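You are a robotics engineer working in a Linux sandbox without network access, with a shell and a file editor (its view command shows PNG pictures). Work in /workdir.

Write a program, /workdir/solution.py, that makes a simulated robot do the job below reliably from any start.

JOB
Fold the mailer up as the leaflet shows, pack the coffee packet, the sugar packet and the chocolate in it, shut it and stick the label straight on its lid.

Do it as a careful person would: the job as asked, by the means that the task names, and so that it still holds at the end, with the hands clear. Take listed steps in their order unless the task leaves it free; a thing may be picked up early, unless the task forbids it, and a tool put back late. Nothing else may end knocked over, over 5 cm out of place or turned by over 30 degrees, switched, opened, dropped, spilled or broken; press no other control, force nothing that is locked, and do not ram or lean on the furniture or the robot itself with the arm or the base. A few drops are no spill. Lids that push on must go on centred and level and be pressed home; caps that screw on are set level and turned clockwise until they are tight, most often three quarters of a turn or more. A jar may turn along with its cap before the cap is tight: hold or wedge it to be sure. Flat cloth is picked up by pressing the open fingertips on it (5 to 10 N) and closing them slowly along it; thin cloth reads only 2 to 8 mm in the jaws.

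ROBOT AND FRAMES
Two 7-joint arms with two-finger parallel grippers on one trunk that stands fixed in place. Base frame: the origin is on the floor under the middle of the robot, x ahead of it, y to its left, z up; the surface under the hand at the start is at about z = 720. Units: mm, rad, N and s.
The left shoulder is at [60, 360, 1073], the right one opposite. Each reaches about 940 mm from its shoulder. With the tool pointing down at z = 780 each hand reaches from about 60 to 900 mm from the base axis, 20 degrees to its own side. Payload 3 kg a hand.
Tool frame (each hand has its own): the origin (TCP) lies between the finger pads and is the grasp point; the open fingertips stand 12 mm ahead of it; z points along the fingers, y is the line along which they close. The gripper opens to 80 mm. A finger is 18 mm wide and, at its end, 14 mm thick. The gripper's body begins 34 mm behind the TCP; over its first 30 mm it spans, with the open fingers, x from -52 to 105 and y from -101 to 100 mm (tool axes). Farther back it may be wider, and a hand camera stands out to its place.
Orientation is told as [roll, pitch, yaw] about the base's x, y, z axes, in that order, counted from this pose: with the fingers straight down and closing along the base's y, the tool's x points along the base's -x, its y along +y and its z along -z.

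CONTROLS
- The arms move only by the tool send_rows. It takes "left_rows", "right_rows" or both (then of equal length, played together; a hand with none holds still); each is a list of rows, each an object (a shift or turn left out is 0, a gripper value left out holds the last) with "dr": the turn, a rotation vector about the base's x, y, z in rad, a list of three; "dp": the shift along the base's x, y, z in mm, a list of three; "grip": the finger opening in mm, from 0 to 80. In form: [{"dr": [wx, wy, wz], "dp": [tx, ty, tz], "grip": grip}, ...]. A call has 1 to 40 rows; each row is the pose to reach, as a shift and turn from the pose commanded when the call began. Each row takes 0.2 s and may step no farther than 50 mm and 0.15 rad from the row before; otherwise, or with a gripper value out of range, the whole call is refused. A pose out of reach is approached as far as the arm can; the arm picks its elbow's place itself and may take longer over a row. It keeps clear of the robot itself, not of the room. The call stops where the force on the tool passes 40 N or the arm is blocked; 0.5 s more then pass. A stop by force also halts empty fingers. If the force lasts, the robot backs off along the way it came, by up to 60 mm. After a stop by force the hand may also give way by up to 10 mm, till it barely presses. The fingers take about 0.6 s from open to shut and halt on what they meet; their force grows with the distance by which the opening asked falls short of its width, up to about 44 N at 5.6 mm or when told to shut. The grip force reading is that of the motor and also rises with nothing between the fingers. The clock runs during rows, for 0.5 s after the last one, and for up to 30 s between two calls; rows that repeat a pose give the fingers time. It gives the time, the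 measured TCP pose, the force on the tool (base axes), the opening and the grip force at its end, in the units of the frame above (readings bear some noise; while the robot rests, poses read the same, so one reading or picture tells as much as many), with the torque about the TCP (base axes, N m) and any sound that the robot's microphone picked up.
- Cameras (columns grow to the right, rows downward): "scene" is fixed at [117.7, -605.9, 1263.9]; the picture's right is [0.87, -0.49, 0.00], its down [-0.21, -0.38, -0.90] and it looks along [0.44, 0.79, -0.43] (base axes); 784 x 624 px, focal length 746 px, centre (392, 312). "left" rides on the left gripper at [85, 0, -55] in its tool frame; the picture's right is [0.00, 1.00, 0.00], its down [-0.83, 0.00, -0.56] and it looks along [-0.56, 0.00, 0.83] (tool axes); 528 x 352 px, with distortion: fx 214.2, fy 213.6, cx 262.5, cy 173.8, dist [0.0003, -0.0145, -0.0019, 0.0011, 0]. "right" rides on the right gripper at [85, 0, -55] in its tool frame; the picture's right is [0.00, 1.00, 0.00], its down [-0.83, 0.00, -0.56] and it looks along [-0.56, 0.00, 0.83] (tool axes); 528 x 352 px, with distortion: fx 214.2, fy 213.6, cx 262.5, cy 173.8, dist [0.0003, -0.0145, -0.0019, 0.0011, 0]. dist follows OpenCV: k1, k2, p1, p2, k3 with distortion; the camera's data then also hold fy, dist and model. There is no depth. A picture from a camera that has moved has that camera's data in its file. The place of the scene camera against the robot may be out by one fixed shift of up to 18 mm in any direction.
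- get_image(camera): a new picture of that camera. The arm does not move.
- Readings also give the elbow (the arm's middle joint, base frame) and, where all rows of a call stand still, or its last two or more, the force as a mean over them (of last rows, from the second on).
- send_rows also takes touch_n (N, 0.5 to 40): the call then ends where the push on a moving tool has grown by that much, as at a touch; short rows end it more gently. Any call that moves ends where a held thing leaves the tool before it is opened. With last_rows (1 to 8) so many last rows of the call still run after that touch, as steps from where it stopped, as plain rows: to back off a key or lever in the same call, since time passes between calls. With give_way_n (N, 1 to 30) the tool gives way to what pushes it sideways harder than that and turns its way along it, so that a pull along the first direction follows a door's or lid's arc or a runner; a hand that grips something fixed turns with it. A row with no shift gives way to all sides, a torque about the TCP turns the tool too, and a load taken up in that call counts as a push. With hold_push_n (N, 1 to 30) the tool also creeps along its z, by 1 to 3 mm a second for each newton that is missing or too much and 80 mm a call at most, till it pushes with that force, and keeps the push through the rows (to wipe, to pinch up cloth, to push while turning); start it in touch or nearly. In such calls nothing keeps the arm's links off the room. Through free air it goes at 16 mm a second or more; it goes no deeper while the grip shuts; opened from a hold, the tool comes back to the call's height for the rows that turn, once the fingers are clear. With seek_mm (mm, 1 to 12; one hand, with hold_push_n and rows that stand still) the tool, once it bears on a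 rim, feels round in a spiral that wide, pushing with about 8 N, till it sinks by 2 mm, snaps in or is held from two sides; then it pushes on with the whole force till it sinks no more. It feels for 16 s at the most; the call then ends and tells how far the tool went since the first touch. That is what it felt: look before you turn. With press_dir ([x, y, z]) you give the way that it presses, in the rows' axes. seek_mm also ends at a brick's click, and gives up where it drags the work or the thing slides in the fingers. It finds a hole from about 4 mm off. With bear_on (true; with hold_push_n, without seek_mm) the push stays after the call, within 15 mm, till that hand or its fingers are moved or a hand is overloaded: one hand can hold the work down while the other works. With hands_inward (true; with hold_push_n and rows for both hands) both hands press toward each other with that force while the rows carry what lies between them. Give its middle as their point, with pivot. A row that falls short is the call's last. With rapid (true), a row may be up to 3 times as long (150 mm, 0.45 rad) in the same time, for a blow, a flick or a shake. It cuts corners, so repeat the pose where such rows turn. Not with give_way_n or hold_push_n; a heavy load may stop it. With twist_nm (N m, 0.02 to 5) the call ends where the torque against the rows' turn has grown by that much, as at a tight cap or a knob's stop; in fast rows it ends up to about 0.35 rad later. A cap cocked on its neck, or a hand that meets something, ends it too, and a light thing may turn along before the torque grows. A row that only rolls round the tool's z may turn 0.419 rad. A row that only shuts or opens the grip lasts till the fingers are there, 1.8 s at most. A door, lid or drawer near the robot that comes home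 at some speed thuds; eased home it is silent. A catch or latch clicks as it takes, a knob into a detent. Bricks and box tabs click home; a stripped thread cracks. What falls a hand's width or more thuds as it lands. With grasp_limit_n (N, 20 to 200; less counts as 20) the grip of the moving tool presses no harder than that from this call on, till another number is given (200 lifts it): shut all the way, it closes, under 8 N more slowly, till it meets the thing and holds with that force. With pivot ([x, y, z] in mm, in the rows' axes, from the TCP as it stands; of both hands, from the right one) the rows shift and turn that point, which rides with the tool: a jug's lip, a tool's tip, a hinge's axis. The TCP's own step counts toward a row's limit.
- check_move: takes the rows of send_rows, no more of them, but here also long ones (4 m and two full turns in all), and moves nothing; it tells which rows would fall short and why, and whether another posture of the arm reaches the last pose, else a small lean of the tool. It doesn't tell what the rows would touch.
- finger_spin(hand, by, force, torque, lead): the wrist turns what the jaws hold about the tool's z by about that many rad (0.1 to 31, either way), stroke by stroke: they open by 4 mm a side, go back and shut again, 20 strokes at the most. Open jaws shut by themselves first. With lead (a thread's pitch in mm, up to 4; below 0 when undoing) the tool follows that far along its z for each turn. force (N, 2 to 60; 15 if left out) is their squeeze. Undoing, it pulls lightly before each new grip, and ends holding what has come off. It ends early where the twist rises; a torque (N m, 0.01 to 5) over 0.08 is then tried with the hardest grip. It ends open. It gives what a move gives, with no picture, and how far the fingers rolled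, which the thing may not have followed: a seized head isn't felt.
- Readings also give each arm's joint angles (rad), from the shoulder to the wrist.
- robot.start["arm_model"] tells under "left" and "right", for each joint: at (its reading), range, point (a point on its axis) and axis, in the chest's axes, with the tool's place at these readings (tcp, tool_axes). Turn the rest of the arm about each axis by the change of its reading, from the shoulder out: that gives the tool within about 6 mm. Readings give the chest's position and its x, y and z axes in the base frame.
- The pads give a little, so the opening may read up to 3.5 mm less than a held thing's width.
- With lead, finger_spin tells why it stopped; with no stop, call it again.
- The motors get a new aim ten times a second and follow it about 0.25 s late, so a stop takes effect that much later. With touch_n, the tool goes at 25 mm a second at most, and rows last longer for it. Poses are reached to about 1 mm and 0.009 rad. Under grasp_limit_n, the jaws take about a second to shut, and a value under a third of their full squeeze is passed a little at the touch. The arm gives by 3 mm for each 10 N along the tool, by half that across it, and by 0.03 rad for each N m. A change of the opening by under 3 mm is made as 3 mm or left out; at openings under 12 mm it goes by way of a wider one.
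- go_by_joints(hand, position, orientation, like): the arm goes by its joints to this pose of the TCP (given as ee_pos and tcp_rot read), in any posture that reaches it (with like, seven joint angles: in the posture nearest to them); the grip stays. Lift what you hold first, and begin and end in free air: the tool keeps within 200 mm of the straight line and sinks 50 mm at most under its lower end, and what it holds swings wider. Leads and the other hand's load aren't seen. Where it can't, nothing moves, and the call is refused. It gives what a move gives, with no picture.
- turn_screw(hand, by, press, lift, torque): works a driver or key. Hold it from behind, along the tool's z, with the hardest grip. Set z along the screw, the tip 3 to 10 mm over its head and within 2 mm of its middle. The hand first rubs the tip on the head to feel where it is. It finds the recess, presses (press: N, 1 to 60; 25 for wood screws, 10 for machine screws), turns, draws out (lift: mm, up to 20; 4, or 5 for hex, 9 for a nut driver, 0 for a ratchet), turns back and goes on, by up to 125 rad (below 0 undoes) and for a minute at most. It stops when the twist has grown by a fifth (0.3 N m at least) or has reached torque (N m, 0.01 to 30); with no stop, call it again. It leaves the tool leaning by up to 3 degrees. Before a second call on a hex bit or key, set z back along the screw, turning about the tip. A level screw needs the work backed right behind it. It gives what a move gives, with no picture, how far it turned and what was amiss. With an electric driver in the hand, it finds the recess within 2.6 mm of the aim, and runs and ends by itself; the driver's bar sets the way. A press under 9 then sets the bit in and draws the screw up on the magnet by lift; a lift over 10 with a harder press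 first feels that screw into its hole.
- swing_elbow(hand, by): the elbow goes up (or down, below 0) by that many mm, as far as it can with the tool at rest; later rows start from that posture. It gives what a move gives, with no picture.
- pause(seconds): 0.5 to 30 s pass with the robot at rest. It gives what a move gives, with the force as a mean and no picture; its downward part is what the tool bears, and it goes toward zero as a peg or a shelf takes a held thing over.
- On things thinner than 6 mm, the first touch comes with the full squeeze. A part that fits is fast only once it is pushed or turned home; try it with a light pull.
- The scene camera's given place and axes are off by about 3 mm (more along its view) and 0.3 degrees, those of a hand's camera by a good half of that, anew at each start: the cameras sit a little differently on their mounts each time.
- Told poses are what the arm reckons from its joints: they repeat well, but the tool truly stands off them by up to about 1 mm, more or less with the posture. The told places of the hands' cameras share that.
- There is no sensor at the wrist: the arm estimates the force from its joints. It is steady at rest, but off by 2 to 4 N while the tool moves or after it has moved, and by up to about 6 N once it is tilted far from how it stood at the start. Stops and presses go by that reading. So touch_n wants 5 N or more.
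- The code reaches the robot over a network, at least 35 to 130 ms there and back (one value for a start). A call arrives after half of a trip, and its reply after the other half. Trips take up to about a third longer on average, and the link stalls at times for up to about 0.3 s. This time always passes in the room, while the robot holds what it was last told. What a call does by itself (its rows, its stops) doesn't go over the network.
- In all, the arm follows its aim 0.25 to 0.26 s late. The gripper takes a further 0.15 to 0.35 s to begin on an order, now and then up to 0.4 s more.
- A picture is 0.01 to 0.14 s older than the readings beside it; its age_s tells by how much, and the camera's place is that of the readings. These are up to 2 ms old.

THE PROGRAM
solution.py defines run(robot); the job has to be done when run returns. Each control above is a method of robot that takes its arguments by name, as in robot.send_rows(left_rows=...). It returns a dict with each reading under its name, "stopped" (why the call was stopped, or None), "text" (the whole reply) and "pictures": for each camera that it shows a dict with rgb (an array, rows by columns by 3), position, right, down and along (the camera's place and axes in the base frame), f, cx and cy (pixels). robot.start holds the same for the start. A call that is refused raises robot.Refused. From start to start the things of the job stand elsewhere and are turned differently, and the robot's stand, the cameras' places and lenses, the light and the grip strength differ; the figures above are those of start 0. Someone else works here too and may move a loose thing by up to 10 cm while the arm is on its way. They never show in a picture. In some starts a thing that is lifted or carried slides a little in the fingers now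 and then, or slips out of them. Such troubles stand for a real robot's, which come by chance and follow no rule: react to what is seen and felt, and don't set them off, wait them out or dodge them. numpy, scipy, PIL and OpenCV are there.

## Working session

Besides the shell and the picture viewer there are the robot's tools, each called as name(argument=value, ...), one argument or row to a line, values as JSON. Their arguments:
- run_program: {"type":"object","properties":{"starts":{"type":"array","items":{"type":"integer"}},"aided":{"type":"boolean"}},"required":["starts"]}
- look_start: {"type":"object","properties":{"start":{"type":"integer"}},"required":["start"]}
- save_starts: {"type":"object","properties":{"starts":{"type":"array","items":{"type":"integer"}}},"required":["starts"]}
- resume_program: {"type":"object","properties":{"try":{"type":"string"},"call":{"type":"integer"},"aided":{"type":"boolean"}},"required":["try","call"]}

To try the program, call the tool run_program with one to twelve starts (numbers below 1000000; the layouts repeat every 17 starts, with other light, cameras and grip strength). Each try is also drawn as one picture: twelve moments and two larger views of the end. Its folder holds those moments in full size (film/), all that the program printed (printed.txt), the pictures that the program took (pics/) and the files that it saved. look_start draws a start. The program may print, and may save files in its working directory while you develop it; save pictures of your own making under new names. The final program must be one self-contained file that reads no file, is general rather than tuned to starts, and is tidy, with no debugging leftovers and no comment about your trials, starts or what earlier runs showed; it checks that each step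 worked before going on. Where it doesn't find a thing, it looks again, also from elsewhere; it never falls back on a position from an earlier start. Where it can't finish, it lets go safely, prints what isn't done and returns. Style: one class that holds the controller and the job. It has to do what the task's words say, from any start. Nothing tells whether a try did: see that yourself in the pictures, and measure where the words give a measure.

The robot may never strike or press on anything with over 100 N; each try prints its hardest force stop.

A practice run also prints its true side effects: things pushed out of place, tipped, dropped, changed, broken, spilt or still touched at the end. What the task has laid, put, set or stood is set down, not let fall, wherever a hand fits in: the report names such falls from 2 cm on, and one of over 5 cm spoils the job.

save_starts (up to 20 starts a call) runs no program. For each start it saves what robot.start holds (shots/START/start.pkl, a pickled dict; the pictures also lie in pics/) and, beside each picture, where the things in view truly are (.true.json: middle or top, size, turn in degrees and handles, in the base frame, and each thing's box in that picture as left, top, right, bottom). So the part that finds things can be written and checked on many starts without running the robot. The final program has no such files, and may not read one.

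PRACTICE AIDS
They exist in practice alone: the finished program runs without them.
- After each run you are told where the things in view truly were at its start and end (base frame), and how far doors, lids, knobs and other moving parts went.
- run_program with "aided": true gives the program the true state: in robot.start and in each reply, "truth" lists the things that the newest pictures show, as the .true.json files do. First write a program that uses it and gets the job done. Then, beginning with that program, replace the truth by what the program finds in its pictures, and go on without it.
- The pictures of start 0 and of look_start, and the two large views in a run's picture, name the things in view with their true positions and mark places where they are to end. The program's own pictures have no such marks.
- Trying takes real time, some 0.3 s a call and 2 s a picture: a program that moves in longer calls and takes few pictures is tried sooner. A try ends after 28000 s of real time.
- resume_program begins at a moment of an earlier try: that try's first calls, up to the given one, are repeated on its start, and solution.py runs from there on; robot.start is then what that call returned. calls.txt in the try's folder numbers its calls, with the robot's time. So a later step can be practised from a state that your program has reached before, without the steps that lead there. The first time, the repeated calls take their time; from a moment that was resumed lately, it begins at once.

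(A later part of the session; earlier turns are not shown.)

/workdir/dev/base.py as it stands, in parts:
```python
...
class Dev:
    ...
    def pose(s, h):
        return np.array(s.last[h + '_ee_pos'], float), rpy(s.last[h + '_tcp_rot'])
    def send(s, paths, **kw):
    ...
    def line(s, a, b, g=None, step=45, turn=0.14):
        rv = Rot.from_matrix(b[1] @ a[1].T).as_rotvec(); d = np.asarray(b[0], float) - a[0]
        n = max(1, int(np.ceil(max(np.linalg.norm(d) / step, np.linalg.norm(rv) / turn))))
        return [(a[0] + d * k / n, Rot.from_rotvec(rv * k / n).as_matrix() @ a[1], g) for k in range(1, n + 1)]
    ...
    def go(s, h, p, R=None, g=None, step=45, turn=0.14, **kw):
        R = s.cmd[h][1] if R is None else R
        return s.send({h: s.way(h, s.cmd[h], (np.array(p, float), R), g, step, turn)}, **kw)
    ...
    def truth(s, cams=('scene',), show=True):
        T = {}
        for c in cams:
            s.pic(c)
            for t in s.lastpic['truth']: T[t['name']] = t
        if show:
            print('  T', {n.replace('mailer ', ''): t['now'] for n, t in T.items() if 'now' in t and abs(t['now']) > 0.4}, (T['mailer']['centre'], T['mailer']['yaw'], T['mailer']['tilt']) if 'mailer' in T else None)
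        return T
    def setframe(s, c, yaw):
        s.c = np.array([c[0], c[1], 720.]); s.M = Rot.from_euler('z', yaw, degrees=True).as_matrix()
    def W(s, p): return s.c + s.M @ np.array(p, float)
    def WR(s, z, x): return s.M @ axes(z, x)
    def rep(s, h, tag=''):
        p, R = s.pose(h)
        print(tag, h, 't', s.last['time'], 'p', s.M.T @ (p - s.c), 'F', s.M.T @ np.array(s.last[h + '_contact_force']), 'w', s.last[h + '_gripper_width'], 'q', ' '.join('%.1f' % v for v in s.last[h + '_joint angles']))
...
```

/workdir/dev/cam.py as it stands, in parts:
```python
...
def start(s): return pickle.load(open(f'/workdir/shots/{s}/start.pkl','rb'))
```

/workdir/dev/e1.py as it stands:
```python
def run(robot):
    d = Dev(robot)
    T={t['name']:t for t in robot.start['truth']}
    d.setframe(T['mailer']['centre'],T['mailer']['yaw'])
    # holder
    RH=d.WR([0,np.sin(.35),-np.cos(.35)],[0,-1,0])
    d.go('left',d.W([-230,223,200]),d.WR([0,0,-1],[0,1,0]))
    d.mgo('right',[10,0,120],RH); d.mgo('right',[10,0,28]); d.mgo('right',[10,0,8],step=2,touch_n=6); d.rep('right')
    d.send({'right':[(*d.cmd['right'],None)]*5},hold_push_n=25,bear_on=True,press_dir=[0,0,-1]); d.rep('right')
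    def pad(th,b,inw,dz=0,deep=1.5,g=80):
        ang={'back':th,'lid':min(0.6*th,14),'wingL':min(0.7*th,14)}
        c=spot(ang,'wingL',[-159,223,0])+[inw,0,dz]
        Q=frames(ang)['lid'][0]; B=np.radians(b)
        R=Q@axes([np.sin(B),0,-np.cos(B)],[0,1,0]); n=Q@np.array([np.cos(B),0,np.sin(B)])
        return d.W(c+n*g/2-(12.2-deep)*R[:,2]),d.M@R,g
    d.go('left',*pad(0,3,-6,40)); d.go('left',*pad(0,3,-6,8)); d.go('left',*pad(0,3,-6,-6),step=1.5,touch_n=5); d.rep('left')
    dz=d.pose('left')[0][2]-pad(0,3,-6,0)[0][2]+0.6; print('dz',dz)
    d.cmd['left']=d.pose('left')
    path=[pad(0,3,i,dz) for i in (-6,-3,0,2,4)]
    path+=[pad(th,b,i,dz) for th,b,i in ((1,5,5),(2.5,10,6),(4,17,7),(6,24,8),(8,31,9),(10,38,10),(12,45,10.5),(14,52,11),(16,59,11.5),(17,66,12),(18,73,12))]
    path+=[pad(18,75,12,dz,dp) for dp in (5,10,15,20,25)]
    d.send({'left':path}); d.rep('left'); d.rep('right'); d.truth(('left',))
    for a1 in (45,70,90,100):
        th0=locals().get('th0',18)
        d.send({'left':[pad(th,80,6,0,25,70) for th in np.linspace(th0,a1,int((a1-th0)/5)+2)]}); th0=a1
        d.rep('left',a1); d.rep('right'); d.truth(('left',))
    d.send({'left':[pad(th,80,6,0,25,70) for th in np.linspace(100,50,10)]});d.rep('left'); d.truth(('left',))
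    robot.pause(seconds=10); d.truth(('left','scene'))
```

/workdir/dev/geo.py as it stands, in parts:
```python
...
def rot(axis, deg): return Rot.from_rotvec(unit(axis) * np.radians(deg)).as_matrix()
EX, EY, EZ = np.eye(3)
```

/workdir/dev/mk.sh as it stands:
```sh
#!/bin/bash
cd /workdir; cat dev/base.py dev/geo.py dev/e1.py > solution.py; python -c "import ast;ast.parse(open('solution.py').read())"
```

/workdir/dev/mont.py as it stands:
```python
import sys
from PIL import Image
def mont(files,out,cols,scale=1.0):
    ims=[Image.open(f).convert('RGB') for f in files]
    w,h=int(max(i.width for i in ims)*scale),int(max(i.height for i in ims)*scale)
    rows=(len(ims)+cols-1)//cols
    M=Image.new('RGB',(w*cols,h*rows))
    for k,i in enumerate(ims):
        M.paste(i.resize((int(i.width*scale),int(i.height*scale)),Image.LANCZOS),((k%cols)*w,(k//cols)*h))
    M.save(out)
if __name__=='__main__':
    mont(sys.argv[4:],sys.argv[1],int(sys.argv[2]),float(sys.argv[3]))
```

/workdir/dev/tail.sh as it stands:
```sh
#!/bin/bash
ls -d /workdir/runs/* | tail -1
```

View /workdir/runs/019_start7/film.png

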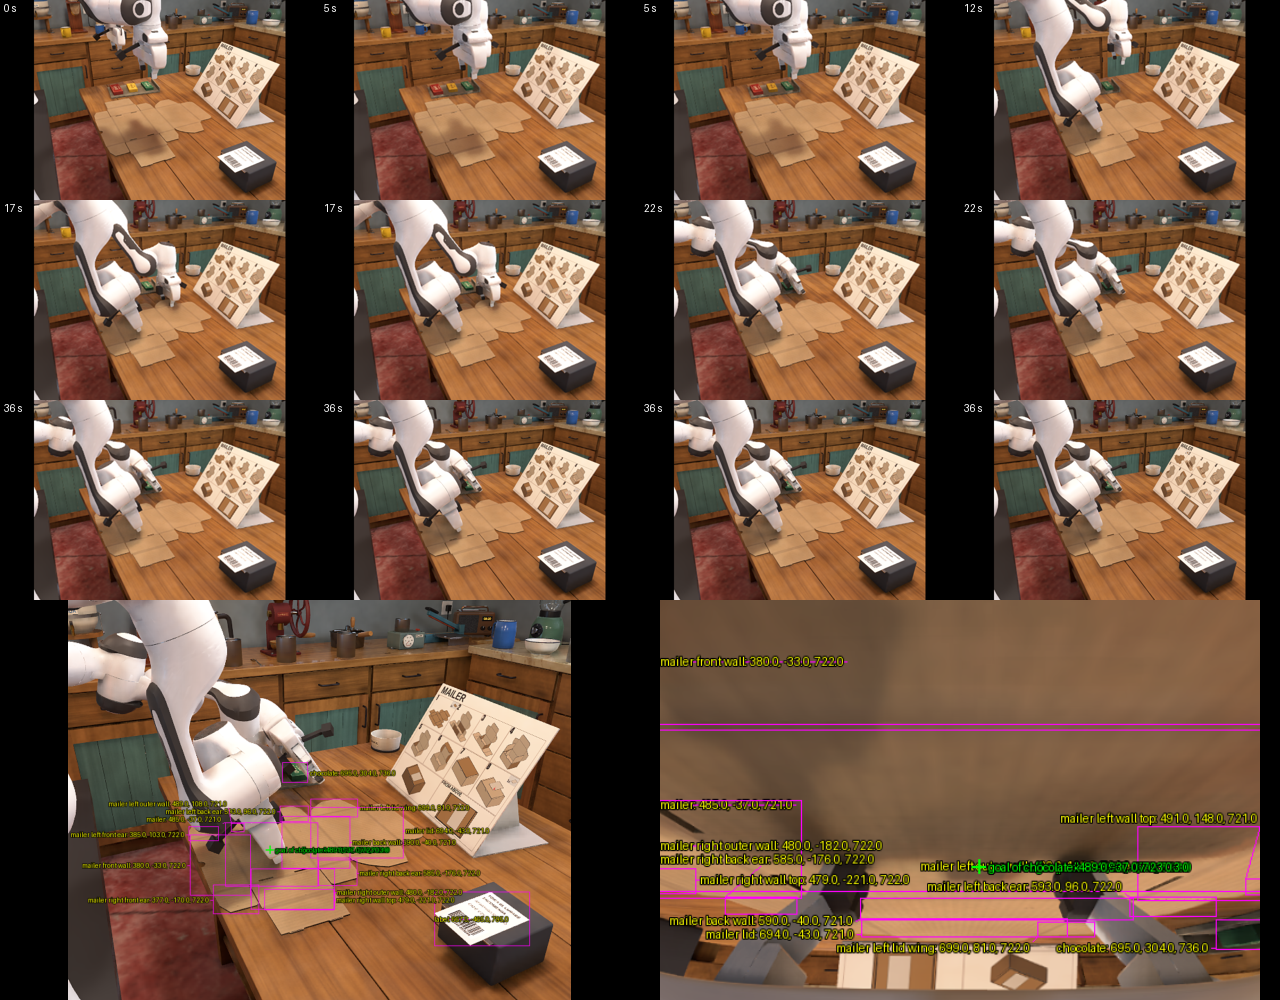

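```bash
cd /workdir; head -8 runs/019_start7/printed.txt; ls runs/019_start7/film
```

```text
STOP stopped in row 7 (right hand): the force on the tool changed by as much as 
 right t 10.3 p [ 9.9 -0.7 17.9] F [ 0.7 -1.   0.6] w 79.9 q 0.9 0.7 -0.4 2.2 -1.1 -0.0 1.8
 right t 11.9 p [10.1 -0.4 17.5] F [ 5.6 -3.2 24.8] w 79.9 q 0.9 0.7 -0.4 2.2 -1.1 -0.0 1.8
STOP stopped in row 7 (left hand): the force on the tool changed by as much as w
 left t 16.9 p [-125.7  222.2   15.4] F [ 0.2  1.5 -0.3] w 79.9 q 0.1 1.0 0.3 1.5 -0.3 0.7 -2.6
dz 1.7212257284082626
STOP stopped in row 7 (right hand): the force on the tool passed its limit at 41
 left t 18.7 p [-120.6  225.1   15.7] F [-0.5  0.9  1.7] w 79.9 q 0.1 1.0 0.3 1.5 -0.3 0.7 -2.6
00_0s.png
01_5s.png
02_5s.png
03_12s.png
04_17s.png
05_17s.png
06_22s.png
07_22s.png
08_36s.png
09_36s.png
10_36s.png
11_36s.png
```

```bash
cd /workdir; python - <<'E'
s=open('dev/e1.py').read()
s=s.replace("d.WR([0,0,-1],[0,1,0]))","d.WR([0,0,-1],[0,-1,0]))").replace("-np.cos(B)],[0,1,0])","-np.cos(B)],[0,-1,0])")
s=s.replace("""d.send({'right':[(*d.cmd['right'],None)]*5},hold_push_n=25,bear_on=True,press_dir=[0,0,-1]); d.rep('right')""","""d.go('right',d.cmd['right'][0]-[0,0,5],step=2); d.rep('right')""")
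s=s.replace("d.send({'left':path}); d.rep('left'); d.rep('right'); d.truth(('left',))","""for a,b in ((0,9),(9,16),(16,30)):
        d.send({'left':path[a:b]}); d.rep('left'); d.rep('right'); d.truth(('left',))""")
open('dev/e1.py','w').write(s)
E
dev/mk.sh
```

```text
(no output)
```

run_program(
  starts=[7],
  aided=true,
)

```text
start 7: the program ran to its end; ended at 41 s after 27 calls; force stops 0; side effects: parcel is still touched; picture: runs/020_start7/film.png
truly, at the start (base frame, mm): mailer middle [485.0, -36.0, 721.0], turned -91.0 degrees; coffee packet middle [521.0, 327.0, 738.0], turned -94.0 degrees; mailer inside top [489.0, -36.0, 723.0], turned -91.0 degrees; sugar packet middle [608.0, 315.0, 737.0], turned -99.0 degrees; chocolate middle [695.0, 304.0, 736.0], turned -95.0 degrees; label middle [667.0, -465.0, 795.0], turned -89.0 degrees; order board middle [615.0, 315.0, 735.0], turned -97.0 degrees; mailer right outer wall middle [482.0, -181.0, 721.0], turned to 0.0 degrees (shut 90.0, open 0.0); mailer left inner wall middle [490.0, 188.0, 721.0], turned to 0.0 degrees (shut 90.0, open 0.0); mailer right wall top middle [481.0, -221.0, 721.0], turned to 0.0 degrees (shut 90.0, open 0.0); mailer right back ear middle [587.0, -175.0, 721.0], turned to 0.0 degrees (shut 90.0, open 0.0); mailer left wall top middle [490.0, 149.0, 721.0], turned to 0.0 degrees (shut 90.0, open 0.0); mailer right inner wall middle [480.0, -260.0, 721.0], turned to 0.0 degrees (shut 90.0, open 0.0); mailer right front ear middle [378.0, -170.0, 721.0], turned to -0.0 degrees (shut 90.0, open 0.0); mailer back wall middle [591.0, -38.0, 721.0], turned to -0.0 degrees (shut 90.0, open 0.0); mailer left outer wall middle [489.0, 109.0, 721.0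], turned to 0.0 degrees (shut 90.0, open 0.0)
truly, at the end (base frame, mm): mailer middle [485.0, -37.0, 721.0], turned -92.0 degrees; mailer inside top [489.0, -38.0, 723.0], turned -92.0 degrees; chocolate middle [695.0, 304.0, 736.0], turned -95.0 degrees; label middle [667.0, -465.0, 795.0], turned -89.0 degrees; mailer back wall middle [591.0, -41.0, 721.0], turned to -0.0 degrees (shut 90.0, open 0.0); mailer front wall middle [380.0, -34.0, 722.0], turned to 0.0 degrees (shut 90.0, open 0.0); mailer right outer wall middle [480.0, -182.0, 722.0], turned to 0.0 degrees (shut 90.0, open 0.0); mailer left back ear middle [594.0, 95.0, 722.0], turned to 0.0 degrees (shut 90.0, open 0.0); mailer left outer wall middle [490.0, 107.0, 722.0], turned to 0.0 degrees (shut 90.0, open 0.0); mailer right back ear middle [584.0, -178.0, 722.0], turned to 0.0 degrees (shut 90.0, open 0.0); mailer right front ear middle [376.0, -170.0, 722.0], turned to 0.0 degrees (shut 90.0, open 0.0); mailer right wall top middle [478.0, -222.0, 722.0], turned to -0.0 degrees (shut 90.0, open 0.0); mailer left front ear middle [386.0, 103.0, 722.0], turned to 0.0 degrees (shut 90.0, open 0.0); mailer left lid wing middle [700.0, 79.0, 722.0], turned to 0.1 degrees (shut 90.0, open 0.0); mailer left wall top middle [492.0, 147.0, 722.0], turned to -0.0 degrees (shut 90.0, open 0.0); mailer left inner wall middle [493.0, 187.0, 722.0], turned to -0.0 degrees (shut 90.0, open 0.0)
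truly, parts that move: mailer right outer wall turns from 90 (shut) to 0 (open) degrees: 0 at the start, 0 to 0 on the way, 0 at the end; mailer left inner wall turns from 90 (shut) to 0 (open) degrees: 0 at the start, 0 to 0 on the way, -0 at the end; mailer right wall top turns from 90 (shut) to 0 (open) degrees: 0 at the start, 0 to 0 on the way, -0 at the end; mailer right back ear turns from 90 (shut) to 0 (open) degrees: 0 at the start, 0 to 0 on the way, 0 at the end; mailer left wall top turns from 90 (shut) to 0 (open) degrees: 0 at the start, 0 to 0 on the way, -0 at the end; mailer right inner wall turns from 90 (shut) to 0 (open) degrees: 0 at the start, 0 to 0 on the way, 0 at the end; mailer right front ear turns from 90 (shut) to 0 (open) degrees: -0 at the start, -0 to -0 on the way, 0 at the end; mailer back wall turns from 90 (shut) to 0 (open) degrees: -0 at the start, -0 to -0 on the way, -0 at the end
STOP stopped in row 7 (right hand): the force on the tool changed by as much as 
 right t 7.0 p [10.6  0.4 17.9] F [0.4 1.1 0. ] w 79.9 q 0.9 0.6 -0.4 2.2 -1.1 0.0 1.8
 right t 8.3 p [ 9.5  0.4 17.7] F [ 2.5 -0.5 11.3] w 79.9 q 1.0 0.7 -0.4 2.3 -1.0 -0.0 1.7
STOP stopped in row 8 (left hand): the force on the tool changed by as much as w
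 left t 13.6 p [-124.5  223.4   15.3] F [0.2 1.8 0.4] w 79.9 q 0.3 1.0 0.1 1.5 -0.0 0.7 0.4
dz 1.6212257284082399
 left t 16.7 p [-118.   216.3   54.2] F [0.3 1.3 1.6] w 79.9 q -0.0 0.9 0.4 1.8 0.1 0.3 0.0
 right t 16.7 p [ 9.4  0.4 17.9] F [ 0.5 -1.   0.4] w 79.9 q 1.0 0.7 -0.4 2.3 -1.0 -0.0 1.7
  T {} ([485.0, -38.0, 721.0], -92.0, 0)
 left t 18.7 p [-143.3  182.5  112.5] F [-1.9  1.7  0.9] w 79.9 q -0.9 1.6 1.2 1.9 0.0 0.4 -0.8
 right t 18.7 p [ 9.3  0.3 17.9] F [ 0.6 -1.   2.4] w 79.9 q 1.0 0.7 -0.4 2.3 -1.0 -0.0 1.7
  T {} ([485.0, -38.0, 721.0], -92.0, 0)
 left t 20.3 p [-122.6  185.8  106.9] F [-1.7  0.7  1.6] w 79.9 q -0.8 1.5 1.2 1.9 0.2 0.4 -0.9
 right t 20.3 p [ 9.5  0.3 17.8] F [-0.5 -0.3  1.9] w 79.9 q 1.0 0.7 -0.4 2.3 -1.0 -0.0 1.7
  T {} ([485.0, -38.0, 721.0], -92.0, 0)
45 left t 22.3 p [-132.4  122.2  146.5] F [-1.6  2.   2.1] w 70.1 q -1.0 1.6 1.3 2.2 0.4 0.3 -1.7
 right t 22.3 p [ 9.5  0.4 17.9] F [0.9 0.4 1.8] w 79.9 q 1.0 0.7 -0.4 2.3 -1.0 -0.0 1.7
  T {} ([485.0, -38.0, 721.0], -92.0, 0)
70 left t 24.3 p [-132.2   55.5  155.5] F [-1.4  1.3  1.3] w 70.1 q -1.1 1.6 1.3 2.4 0.6 0.3 -2.3
 right t 24.3 p [ 9.4  0.3 17.9] F [ 1.7 -0.2  1.5] w 79.9 q 1.0 0.7 -0.4 2.3 -1.0 -0.0 1.7
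  T {} ([485.0, -38.0, 721.0], -92.0, 0)
90 left t 26.1 p [-131.8    3.1  141.2] F [-0.4  1.6  0.8] w 70.1 q -1.2 1.6 1.2 2.5 0.7 0.3 -2.8
 right t 26.1 p [ 9.5  0.3 17.8] F [ 2.8 -0.6  0.7] w 79.9 q 1.0 0.7 -0.4 2.3 -1.0 -0.0 1.7
  T {} ([485.0, -38.0, 721.0], -92.0, 0)
100 left t 27.6 p [-132.2  -19.9  128.1] F [-2.1  1.1  1.8] w 70.1 q -1.3 1.6 1.1 2.5 0.7 0.3 -3.1
 right t 27.6 p [ 9.4  0.4 17.8] F [ 2.5 -0.5  0.4] w 79.9 q 1.0 0.7 -0.4 2.3 -1.0 -0.0 1.7
  T {} ([485.0, -38.0, 721.0], -92.0, 0)
 left t 30.2 p [-132.7  109.   150.7] F [-1.4  0.2  1.2] w 70.1 q -0.9 1.2 1.2 2.1 1.0 0.5 -2.1
  T {} ([485.0, -37.0, 721.0], -92.0, 0)
  T {} ([485.0, -37.0, 721.0], -92.0, 0)
```

```bash
cd /workdir; cat $(dev/tail.sh)/printed.txt
```

```text
STOP stopped in row 7 (right hand): the force on the tool changed by as much as 
 right t 7.0 p [10.6  0.4 17.9] F [0.4 1.1 0. ] w 79.9 q 0.9 0.6 -0.4 2.2 -1.1 0.0 1.8
 right t 8.3 p [ 9.5  0.4 17.7] F [ 2.5 -0.5 11.3] w 79.9 q 1.0 0.7 -0.4 2.3 -1.0 -0.0 1.7
STOP stopped in row 8 (left hand): the force on the tool changed by as much as w
 left t 13.6 p [-124.5  223.4   15.3] F [0.2 1.8 0.4] w 79.9 q 0.3 1.0 0.1 1.5 -0.0 0.7 0.4
dz 1.6212257284082399
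 left t 16.7 p [-118.   216.3   54.2] F [0.3 1.3 1.6] w 79.9 q -0.0 0.9 0.4 1.8 0.1 0.3 0.0
 right t 16.7 p [ 9.4  0.4 17.9] F [ 0.5 -1.   0.4] w 79.9 q 1.0 0.7 -0.4 2.3 -1.0 -0.0 1.7
  T {} ([485.0, -38.0, 721.0], -92.0, 0)
 left t 18.7 p [-143.3  182.5  112.5] F [-1.9  1.7  0.9] w 79.9 q -0.9 1.6 1.2 1.9 0.0 0.4 -0.8
 right t 18.7 p [ 9.3  0.3 17.9] F [ 0.6 -1.   2.4] w 79.9 q 1.0 0.7 -0.4 2.3 -1.0 -0.0 1.7
  T {} ([485.0, -38.0, 721.0], -92.0, 0)
 left t 20.3 p [-122.6  185.8  106.9] F [-1.7  0.7  1.6] w 79.9 q -0.8 1.5 1.2 1.9 0.2 0.4 -0.9
 right t 20.3 p [ 9.5  0.3 17.8] F [-0.5 -0.3  1.9] w 79.9 q 1.0 0.7 -0.4 2.3 -1.0 -0.0 1.7
  T {} ([485.0, -38.0, 721.0], -92.0, 0)
45 left t 22.3 p [-132.4  122.2  146.5] F [-1.6  2.   2.1] w 70.1 q -1.0 1.6 1.3 2.2 0.4 0.3 -1.7
 right t 22.3 p [ 9.5  0.4 17.9] F [0.9 0.4 1.8] w 79.9 q 1.0 0.7 -0.4 2.3 -1.0 -0.0 1.7
  T {} ([485.0, -38.0, 721.0], -92.0, 0)
70 left t 24.3 p [-132.2   55.5  155.5] F [-1.4  1.3  1.3] w 70.1 q -1.1 1.6 1.3 2.4 0.6 0.3 -2.3
 right t 24.3 p [ 9.4  0.3 17.9] F [ 1.7 -0.2  1.5] w 79.9 q 1.0 0.7 -0.4 2.3 -1.0 -0.0 1.7
  T {} ([485.0, -38.0, 721.0], -92.0, 0)
90 left t 26.1 p [-131.8    3.1  141.2] F [-0.4  1.6  0.8] w 70.1 q -1.2 1.6 1.2 2.5 0.7 0.3 -2.8
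 right t 26.1 p [ 9.5  0.3 17.8] F [ 2.8 -0.6  0.7] w 79.9 q 1.0 0.7 -0.4 2.3 -1.0 -0.0 1.7
  T {} ([485.0, -38.0, 721.0], -92.0, 0)
100 left t 27.6 p [-132.2  -19.9  128.1] F [-2.1  1.1  1.8] w 70.1 q -1.3 1.6 1.1 2.5 0.7 0.3 -3.1
 right t 27.6 p [ 9.4  0.4 17.8] F [ 2.5 -0.5  0.4] w 79.9 q 1.0 0.7 -0.4 2.3 -1.0 -0.0 1.7
  T {} ([485.0, -38.0, 721.0], -92.0, 0)
 left t 30.2 p [-132.7  109.   150.7] F [-1.4  0.2  1.2] w 70.1 q -0.9 1.2 1.2 2.1 1.0 0.5 -2.1
  T {} ([485.0, -37.0, 721.0], -92.0, 0)
  T {} ([485.0, -37.0, 721.0], -92.0, 0)
```

```bash
cd /workdir; python - <<'E'
s=open('dev/e1.py').read()
s=s.replace("""d.go('right',d.cmd['right'][0]-[0,0,5],step=2); d.rep('right')""","""d.send({'right':[(*d.cmd['right'],None)]*5},hold_push_n=16,bear_on=True,press_dir=[0,0,-1]); d.rep('right')""")
s=s.replace("for a,b in ((0,9),(9,16),(16,30)):","for a,b in ((0,7),(7,10),(10,16),(16,30)):").replace("d.rep('left'); d.rep('right'); d.truth(('left',))","d.rep('right'); print(d.last['left_contact_force']); d.truth(('left',))")
s=s[:s.index("    for a1 in")]
open('dev/e1.py','w').write(s)
E
dev/mk.sh
```

```text
(no output)
```

run_program(
  starts=[7],
  aided=true,
)

```text
start 7: the program ran to its end; ended at 22 s after 16 calls; force stops 0; side effects: parcel is still touched; picture: runs/021_start7/film.png
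truly, at the start (base frame, mm): mailer middle [485.0, -36.0, 721.0], turned -91.0 degrees; coffee packet middle [521.0, 327.0, 738.0], turned -94.0 degrees; mailer inside top [489.0, -36.0, 723.0], turned -91.0 degrees; sugar packet middle [608.0, 315.0, 737.0], turned -99.0 degrees; chocolate middle [695.0, 304.0, 736.0], turned -95.0 degrees; label middle [667.0, -465.0, 795.0], turned -89.0 degrees; order board middle [615.0, 315.0, 735.0], turned -97.0 degrees; mailer right outer wall middle [482.0, -181.0, 721.0], turned to 0.0 degrees (shut 90.0, open 0.0); mailer left inner wall middle [490.0, 188.0, 721.0], turned to 0.0 degrees (shut 90.0, open 0.0); mailer right wall top middle [481.0, -221.0, 721.0], turned to 0.0 degrees (shut 90.0, open 0.0); mailer right back ear middle [587.0, -175.0, 721.0], turned to 0.0 degrees (shut 90.0, open 0.0); mailer left wall top middle [490.0, 149.0, 721.0], turned to 0.0 degrees (shut 90.0, open 0.0); mailer right inner wall middle [480.0, -260.0, 721.0], turned to 0.0 degrees (shut 90.0, open 0.0); mailer right front ear middle [378.0, -170.0, 721.0], turned to -0.0 degrees (shut 90.0, open 0.0); mailer back wall middle [591.0, -38.0, 721.0], turned to -0.0 degrees (shut 90.0, open 0.0); mailer left outer wall middle [489.0, 109.0, 721.0], turned to 0.0 degrees (shut 90.0, open 0.0)
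truly, at the end (base frame, mm): mailer middle [485.0, -36.0, 721.0], turned -92.0 degrees; mailer inside top [489.0, -37.0, 723.0], turned -92.0 degrees; chocolate middle [695.0, 304.0, 736.0], turned -95.0 degrees; label middle [667.0, -465.0, 795.0], turned -89.0 degrees; mailer back wall middle [591.0, -40.0, 722.0], turned to 0.0 degrees (shut 90.0, open 0.0); mailer front wall middle [380.0, -33.0, 722.0], turned to 0.0 degrees (shut 90.0, open 0.0); mailer left lid wing middle [700.0, 81.0, 722.0], turned to 1.1 degrees (shut 90.0, open 0.0); mailer left back ear middle [594.0, 96.0, 722.0], turned to 0.0 degrees (shut 90.0, open 0.0); mailer right outer wall middle [480.0, -181.0, 722.0], turned to 0.0 degrees (shut 90.0, open 0.0); mailer left outer wall middle [490.0, 108.0, 722.0], turned to 0.0 degrees (shut 90.0, open 0.0); mailer right back ear middle [584.0, -176.0, 722.0], turned to 0.0 degrees (shut 90.0, open 0.0); mailer right front ear middle [376.0, -169.0, 722.0], turned to 0.0 degrees (shut 90.0, open 0.0); mailer lid middle [694.0, -44.0, 722.0], turned to -0.0 degrees (shut 90.0, open 0.0); mailer right wall top middle [479.0, -221.0, 722.0], turned to -0.0 degrees (shut 90.0, open 0.0); mailer left front ear middle [386.0, 103.0, 722.0], turned to 0.0 degrees (shut 90.0, open 0.0); mailer left wall top middle [492.0, 148.0, 722.0], turned to -0.0 degrees (shut 90.0, open 0.0)
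truly, parts that move: mailer right outer wall turns from 90 (shut) to 0 (open) degrees: 0 at the start, 0 to 0 on the way, 0 at the end; mailer left inner wall turns from 90 (shut) to 0 (open) degrees: 0 at the start, 0 to 0 on the way, 0 at the end; mailer right wall top turns from 90 (shut) to 0 (open) degrees: 0 at the start, 0 to 0 on the way, -0 at the end; mailer right back ear turns from 90 (shut) to 0 (open) degrees: 0 at the start, 0 to 0 on the way, 0 at the end; mailer left wall top turns from 90 (shut) to 0 (open) degrees: 0 at the start, 0 to 0 on the way, -0 at the end; mailer right inner wall turns from 90 (shut) to 0 (open) degrees: 0 at the start, 0 to 0 on the way, 0 at the end; mailer right front ear turns from 90 (shut) to 0 (open) degrees: -0 at the start, -0 to -0 on the way, 0 at the end; mailer back wall turns from 90 (shut) to 0 (open) degrees: -0 at the start, -0 to -0 on the way, 0 at the end
STOP stopped in row 7 (right hand): the force on the tool changed by as much as 
 right t 7.0 p [10.6  0.4 17.9] F [0.4 1.1 0. ] w 79.9 q 0.9 0.6 -0.4 2.2 -1.1 0.0 1.8
 right t 8.7 p [10.1  0.2 17.6] F [ 3.8 -2.2 17.3] w 79.9 q 0.9 0.7 -0.4 2.2 -1.1 -0.0 1.8
STOP stopped in row 9 (left hand): the force on the tool changed by as much as w
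 left t 14.0 p [-125.2  223.4   15.1] F [-0.9  2.2  0.8] w 79.9 q 0.3 1.0 0.1 1.5 -0.0 0.7 0.4
dz 1.421225728408308
 right t 16.0 p [10.3  0.1 17.6] F [ 3.  -1.7 15.6] w 79.9 q 0.9 0.7 -0.4 2.2 -1.1 -0.0 1.8
[1.1, 0.3, -0.2]
  T {'left lid wing': 1.1} ([485.0, -37.0, 721.0], -92.0, 0)
 right t 18.0 p [10.3  0.1 17.6] F [ 3.  -2.1 15.9] w 79.9 q 0.9 0.7 -0.4 2.2 -1.1 -0.0 1.8
[0.8, 1.2, 0.4]
  T {'left lid wing': 1.1} ([485.0, -37.0, 721.0], -92.0, 0)
 right t 19.9 p [10.3  0.1 17.6] F [ 3.5 -2.2 15.9] w 79.9 q 0.9 0.7 -0.4 2.2 -1.1 -0.0 1.8
[0.2, 2.2, 2.0]
  T {'left lid wing': 1.1} ([485.0, -37.0, 721.0], -92.0, 0)
 right t 22.3 p [10.3  0.1 17.6] F [ 3.4 -2.2 16. ] w 79.9 q 0.9 0.7 -0.4 2.2 -1.1 -0.0 1.8
[0.7, 1.3, 2.6]
  T {'left lid wing': 1.1} ([485.0, -36.0, 721.0], -92.0, 0)
```

```bash
cd /workdir; cat > dev/e1.py <<'E'
def run(robot):
    d = Dev(robot)
    T={t['name']:t for t in robot.start['truth']}
    d.setframe(T['mailer']['centre'],T['mailer']['yaw'])
    d.go('left',[350,500,1100])
    def where():
        T=d.truth(('right',),False); a=np.array(T['mailer right outer wall']['pivot']); b=np.array(T['mailer left outer wall']['pivot']) if 'mailer left outer wall' in T else None
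        return np.array(T['mailer']['centre'][:2]+[T['mailer']['yaw']])
    R=d.WR([0,0,-1],[1,0,0])
    w0=np.array(T['mailer']['centre'][:2]+[T['mailer']['yaw']])
    for F,v,mv,tn in ((10,10,(-20,0,0),0),(20,5,(0,-20,0),0),(10,10,(0,0,0),-10)):
        p=d.W([0,50,0]); d.go('right',p+[0,0,25],R); d.go('right',p+[0,0,8],step=2,touch_n=6)
        d.send({'right':[(*d.cmd['right'],None)]*4},hold_push_n=F,press_dir=[0,0,-1]); d.cmd['right']=d.pose('right')
        p,Q=d.cmd['right']
        d.send({'right':d.line((p,Q),(p+mv,rot(EZ,tn)@Q),step=v,turn=0.04)},hold_push_n=F,press_dir=[0,0,-1])
        d.cmd['right']=d.pose('right'); d.go('right',d.cmd['right'][0]+[0,0,130])
        w=where(); print('RES',F,v,mv,tn,w-w0); w0=w; d.setframe(w,w[2])
E
dev/mk.sh
```

```text
(no output)
```

run_program(
  starts=[3,4,5],
  aided=true,
)

```text
start 3: the program ran to its end; ended at 24 s after 19 calls; force stops 0; side effects: none; picture: runs/022_start3/film.png
truly, at the start (base frame, mm): mailer middle [484.0, 26.0, 721.0], turned -103.0 degrees; coffee packet middle [598.0, 493.0, 738.0], turned -110.0 degrees; mailer inside top [488.0, 25.0, 723.0], turned -103.0 degrees; sugar packet middle [679.0, 458.0, 737.0], turned -115.0 degrees; chocolate middle [760.0, 423.0, 736.0], turned -111.0 degrees; label middle [613.0, -309.0, 795.0], turned -116.0 degrees; mailer right lid wing middle [661.0, -143.0, 721.0], turned to 0.0 degrees (shut 90.0, open 0.0); mailer lid middle [688.0, -21.0, 721.0], turned to 0.0 degrees (shut 90.0, open 0.0); mailer right back ear middle [555.0, -130.0, 721.0], turned to 0.0 degrees (shut 90.0, open 0.0); mailer back wall middle [587.0, 2.0, 721.0], turned to -0.0 degrees (shut 90.0, open 0.0); mailer tuck flap middle [786.0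, -44.0, 721.0], turned to -0.0 degrees (shut 90.0, open 0.0); mailer left inner wall middle [535.0, 244.0, 721.0], turned to 0.0 degrees (shut 90.0, open 0.0); label feeder middle [636.0, -320.0, 757.0], turned -116.0 degrees; mailer left wall top middle [526.0, 206.0, 721.0], turned to 0.0 degrees (shut 90.0, open 0.0); order board middle [685.0, 455.0, 735.0], turned -113.0 degrees; mailer left outer wall middle [517.0, 167.0, 721.0], turned to 0.0 degrees (shut 90.0, open 0.0)
truly, at the end (base frame, mm): mailer middle [476.0, 13.0, 721.0], turned -103.0 degrees; coffee packet middle [598.0, 493.0, 738.0], turned -110.0 degrees; mailer inside top [480.0, 12.0, 723.0], turned -103.0 degrees; sugar packet middle [679.0, 458.0, 737.0], turned -115.0 degrees; chocolate middle [760.0, 423.0, 736.0], turned -111.0 degrees; label middle [613.0, -309.0, 795.0], turned -116.0 degrees; mailer back wall middle [579.0, -12.0, 721.0], turned to -0.0 degrees (shut 90.0, open 0.0); mailer right back ear middle [546.0, -144.0, 722.0], turned to 0.0 degrees (shut 90.0, open 0.0); mailer right outer wall middle [442.0, -128.0, 721.0], turned to 0.0 degrees (shut 90.0, open 0.0); mailer left back ear middle [609.0, 121.0, 722.0], turned to 0.0 degrees (shut 90.0, open 0.0); mailer front wall middle [373.0, 37.0, 722.0], turned to 0.0 degrees (shut 90.0, open 0.0); mailer left outer wall middle [509.0, 154.0, 722.0], turned to 0.0 degrees (shut 90.0, open 0.0); mailer lid middle [680.0, -36.0, 722.0], turned to 0.0 degrees (shut 90.0, open 0.0); mailer right wall top middle [433.0, -167.0, 722.0], turned to -0.0 degrees (shut 90.0, open 0.0); mailer left wall top middle [519.0, 193.0, 722.0], turned to 0.0 degrees (shut 90.0, open 0.0); mailer right lid wing middle [652.0, -157.0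, 722.0], turned to 0.0 degrees (shut 90.0, open 0.0)
truly, parts that move: mailer right lid wing turns from 90 (shut) to 0 (open) degrees: 0 at the start, 0 to 0 on the way, 0 at the end; mailer lid turns from 90 (shut) to 0 (open) degrees: 0 at the start, 0 to 0 on the way, 0 at the end; mailer right back ear turns from 90 (shut) to 0 (open) degrees: 0 at the start, 0 to 0 on the way, 0 at the end; mailer back wall turns from 90 (shut) to 0 (open) degrees: -0 at the start, -0 to -0 on the way, -0 at the end; mailer tuck flap turns from 90 (shut) to 0 (open) degrees: -0 at the start, -0 to -0 on the way, -0 at the end; mailer left inner wall turns from 90 (shut) to 0 (open) degrees: 0 at the start, 0 to 0 on the way, 0 at the end; mailer left wall top turns from 90 (shut) to 0 (open) degrees: 0 at the start, 0 to 0 on the way, 0 at the end; mailer left outer wall turns from 90 (shut) to 0 (open) degrees: 0 at the start, 0 to 0 on the way, 0 at the end
STOP stopped in row 8 (right hand): the force on the tool changed by as much as 
RES 10 10 (-20, 0, 0) 0 [-9.  0.  0.]
STOP stopped in row 6 (right hand): the force on the tool changed by as much as 
RES 20 5 (0, -20, 0) 0 [  0. -13.   0.]
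STOP stopped in row 3 (right hand): the force on the tool changed by as much as 
RES 10 10 (0, 0, 0) -10 [1. 0. 0.]

start 4: the program ran to its end; ended at 25 s after 19 calls; force stops 0; side effects: none; picture: runs/022_start4/film.png
truly, at the start (base frame, mm): mailer middle [374.0, -87.0, 721.0], turned -97.0 degrees; coffee packet middle [441.0, 300.0, 738.0], turned -96.0 degrees; mailer inside top [377.0, -87.0, 723.0], turned -97.0 degrees; sugar packet middle [528.0, 286.0, 737.0], turned -101.0 degrees; chocolate middle [615.0, 272.0, 736.0], turned -97.0 degrees; label middle [495.0, -445.0, 795.0], turned -94.0 degrees; order board middle [535.0, 285.0, 735.0], turned -99.0 degrees; mailer right lid wing middle [567.0, -236.0, 721.0], turned to 0.0 degrees (shut 90.0, open 0.0); mailer left inner wall middle [401.0, 136.0, 721.0], turned to 0.0 degrees (shut 90.0, open 0.0); mailer tuck flap middle [681.0, -124.0, 721.0], turned to -0.0 degrees (shut 90.0, open 0.0); mailer left wall top middle [396.0, 97.0, 721.0], turned to 0.0 degrees (shut 90.0, open 0.0); mailer lid middle [581.0, -112.0, 721.0], turned to 0.0 degrees (shut 90.0, open 0.0); mailer leaflet middle [902.0, -129.0, 853.0], turned -90.0 degrees; mailer left outer wall middle [391.0, 57.0, 721.0], turned to 0.0 degrees (shut 90.0, open 0.0); mailer left back ear middle [494.0, 36.0, 721.0], turned to 0.0 degrees (shut 90.0, open 0.0); mailer right back ear middle [460.0, -235.0, 721.0], turned to 0.0 degrees (shut 90.0, open 0.0)
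truly, at the end (base frame, mm): mailer middle [362.0, -103.0, 722.0], turned -98.0 degrees; coffee packet middle [441.0, 300.0, 738.0], turned -96.0 degrees; mailer inside top [366.0, -104.0, 723.0], turned -98.0 degrees; sugar packet middle [528.0, 286.0, 737.0], turned -101.0 degrees; chocolate middle [615.0, 272.0, 736.0], turned -97.0 degrees; label middle [495.0, -445.0, 795.0], turned -94.0 degrees; mailer back wall middle [467.0, -117.0, 722.0], turned to -0.0 degrees (shut 90.0, open 0.0); mailer right back ear middle [447.0, -252.0, 722.0], turned to 0.0 degrees (shut 90.0, open 0.0); mailer right outer wall middle [343.0, -247.0, 722.0], turned to 0.0 degrees (shut 90.0, open 0.0); mailer left back ear middle [483.0, 18.0, 722.0], turned to 0.0 degrees (shut 90.0, open 0.0); mailer front wall middle [258.0, -89.0, 722.0], turned to 0.0 degrees (shut 90.0, open 0.0); mailer left outer wall middle [381.0, 41.0, 722.0], turned to 0.0 degrees (shut 90.0, open 0.0); mailer lid middle [570.0, -131.0, 721.0], turned to 0.0 degrees (shut 90.0, open 0.0); mailer right wall top middle [338.0, -286.0, 722.0], turned to 0.0 degrees (shut 90.0, open 0.0); mailer left wall top middle [386.0, 80.0, 722.0], turned to 0.0 degrees (shut 90.0, open 0.0); mailer right front ear middle [241.0, -224.0, 722.0], turned to 0.0 degrees (shut 90.0, open 0.0)
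truly, parts that move: mailer right lid wing turns from 90 (shut) to 0 (open) degrees: 0 at the start, 0 to 0 on the way, 0 at the end; mailer left inner wall turns from 90 (shut) to 0 (open) degrees: 0 at the start, 0 to 0 on the way, 0 at the end; mailer tuck flap turns from 90 (shut) to 0 (open) degrees: -0 at the start, -0 to -0 on the way, -0 at the end; mailer left wall top turns from 90 (shut) to 0 (open) degrees: 0 at the start, 0 to 0 on the way, 0 at the end; mailer lid turns from 90 (shut) to 0 (open) degrees: 0 at the start, 0 to 0 on the way, 0 at the end; mailer left outer wall turns from 90 (shut) to 0 (open) degrees: 0 at the start, 0 to 0 on the way, 0 at the end; mailer left back ear turns from 90 (shut) to 0 (open) degrees: 0 at the start, 0 to 0 on the way, 0 at the end; mailer right back ear turns from 90 (shut) to 0 (open) degrees: 0 at the start, 0 to 0 on the way, 0 at the end
STOP stopped in row 8 (right hand): the force on the tool changed by as much as 
RES 10 10 (-20, 0, 0) 0 [-13.   0.   0.]
STOP stopped in row 5 (right hand): the force on the tool changed by as much as 
RES 20 5 (0, -20, 0) 0 [  1. -16.   0.]
STOP stopped in row 3 (right hand): the force on the tool changed by as much as 
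RES 10 10 (0, 0, 0) -10 [ 0.  0. -1.]

start 5: the program ran to its end; ended at 25 s after 19 calls; force stops 0; side effects: none; picture: runs/022_start5/film.png
truly, at the start (base frame, mm): mailer middle [503.0, -68.0, 721.0], turned -60.0 degrees; coffee packet middle [572.0, 337.0, 738.0], turned -99.0 degrees; mailer inside top [506.0, -66.0, 723.0], turned -60.0 degrees; sugar packet middle [658.0, 319.0, 737.0], turned -104.0 degrees; chocolate middle [744.0, 301.0, 736.0], turned -100.0 degrees; label middle [669.0, -431.0, 795.0], turned -122.0 degrees; mailer right wall top middle [597.0, -227.0, 721.0], turned to 0.0 degrees (shut 90.0, open 0.0); mailer right outer wall middle [576.0, -193.0, 721.0], turned to 0.0 degrees (shut 90.0, open 0.0); mailer right inner wall middle [616.0, -261.0, 721.0], turned to 0.0 degrees (shut 90.0, open 0.0); mailer right front ear middle [482.0, -238.0, 721.0], turned to -0.0 degrees (shut 90.0, open 0.0); mailer right back ear middle [662.0, -132.0, 721.0], turned to 0.0 degrees (shut 90.0, open 0.0); mailer front wall middle [412.0, -121.0, 721.0], turned to 0.0 degrees (shut 90.0, open 0.0); label feeder middle [691.0, -445.0, 757.0], turned -122.0 degrees; mailer back wall middle [594.0, -14.0, 721.0], turned to -0.0 degrees (shut 90.0, open 0.0); mailer right lid wing middle [747.0, -69.0, 721.0], turned to 0.0 degrees (shut 90.0, open 0.0); order board middle [665.0, 318.0, 735.0], turned -102.0 degrees
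truly, at the end (base frame, mm): mailer middle [492.0, -79.0, 721.0], turned -61.0 degrees; coffee packet middle [572.0, 337.0, 738.0], turned -99.0 degrees; mailer inside top [496.0, -78.0, 723.0], turned -61.0 degrees; sugar packet middle [658.0, 319.0, 737.0], turned -104.0 degrees; chocolate middle [744.0, 301.0, 736.0], turned -100.0 degrees; mailer back wall middle [584.0, -28.0, 721.0], turned to -0.0 degrees (shut 90.0, open 0.0); mailer right back ear middle [650.0, -147.0, 722.0], turned to 0.0 degrees (shut 90.0, open 0.0); mailer right outer wall middle [563.0, -206.0, 722.0], turned to 0.0 degrees (shut 90.0, open 0.0); mailer front wall middle [400.0, -131.0, 722.0], turned to 0.0 degrees (shut 90.0, open 0.0); mailer left back ear middle [516.0, 90.0, 722.0], turned to 0.0 degrees (shut 90.0, open 0.0); mailer left outer wall middle [421.0, 47.0, 722.0], turned to 0.0 degrees (shut 90.0, open 0.0); mailer lid middle [675.0, 23.0, 721.0], turned to 0.0 degrees (shut 90.0, open 0.0); mailer right wall top middle [583.0, -241.0, 722.0], turned to 0.0 degrees (shut 90.0, open 0.0); mailer left wall top middle [401.0, 82.0, 722.0], turned to 0.0 degrees (shut 90.0, open 0.0); mailer right front ear middle [468.0, -249.0, 722.0], turned to 0.0 degrees (shut 90.0, open 0.0); mailer right lid wing middle [737.0, -85.0, 722.0], turned to 0.0 degrees (shut 90.0, open 0.0)
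truly, parts that move: mailer right wall top turns from 90 (shut) to 0 (open) degrees: 0 at the start, 0 to 0 on the way, 0 at the end; mailer right outer wall turns from 90 (shut) to 0 (open) degrees: 0 at the start, 0 to 0 on the way, 0 at the end; mailer right inner wall turns from 90 (shut) to 0 (open) degrees: 0 at the start, 0 to 0 on the way, 0 at the end; mailer right front ear turns from 90 (shut) to 0 (open) degrees: -0 at the start, -0 to -0 on the way, 0 at the end; mailer right back ear turns from 90 (shut) to 0 (open) degrees: 0 at the start, 0 to 0 on the way, 0 at the end; mailer front wall turns from 90 (shut) to 0 (open) degrees: 0 at the start, 0 to 0 on the way, 0 at the end; mailer back wall turns from 90 (shut) to 0 (open) degrees: -0 at the start, -0 to -0 on the way, -0 at the end; mailer right lid wing turns from 90 (shut) to 0 (open) degrees: 0 at the start, 0 to 0 on the way, 0 at the end
STOP stopped in row 7 (right hand): the force on the tool changed by as much as 
RES 10 10 (-20, 0, 0) 0 [-13.   1.   0.]
STOP stopped in row 6 (right hand): the force on the tool changed by as much as 
RES 20 5 (0, -20, 0) 0 [  2. -14.   0.]
STOP stopped in row 3 (right hand): the force on the tool changed by as much as 
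RES 10 10 (0, 0, 0) -10 [ 0.  2. -1.]
```

```bash
cd /workdir; python dev/mont.py view/a.png 5 0.5 $(for s in 1 2 3 4 5 6 8 9 10 11 12 13 14 15 16; do echo shots/$s/pics/000_scene.png; done)
```

```text
(no output)
```

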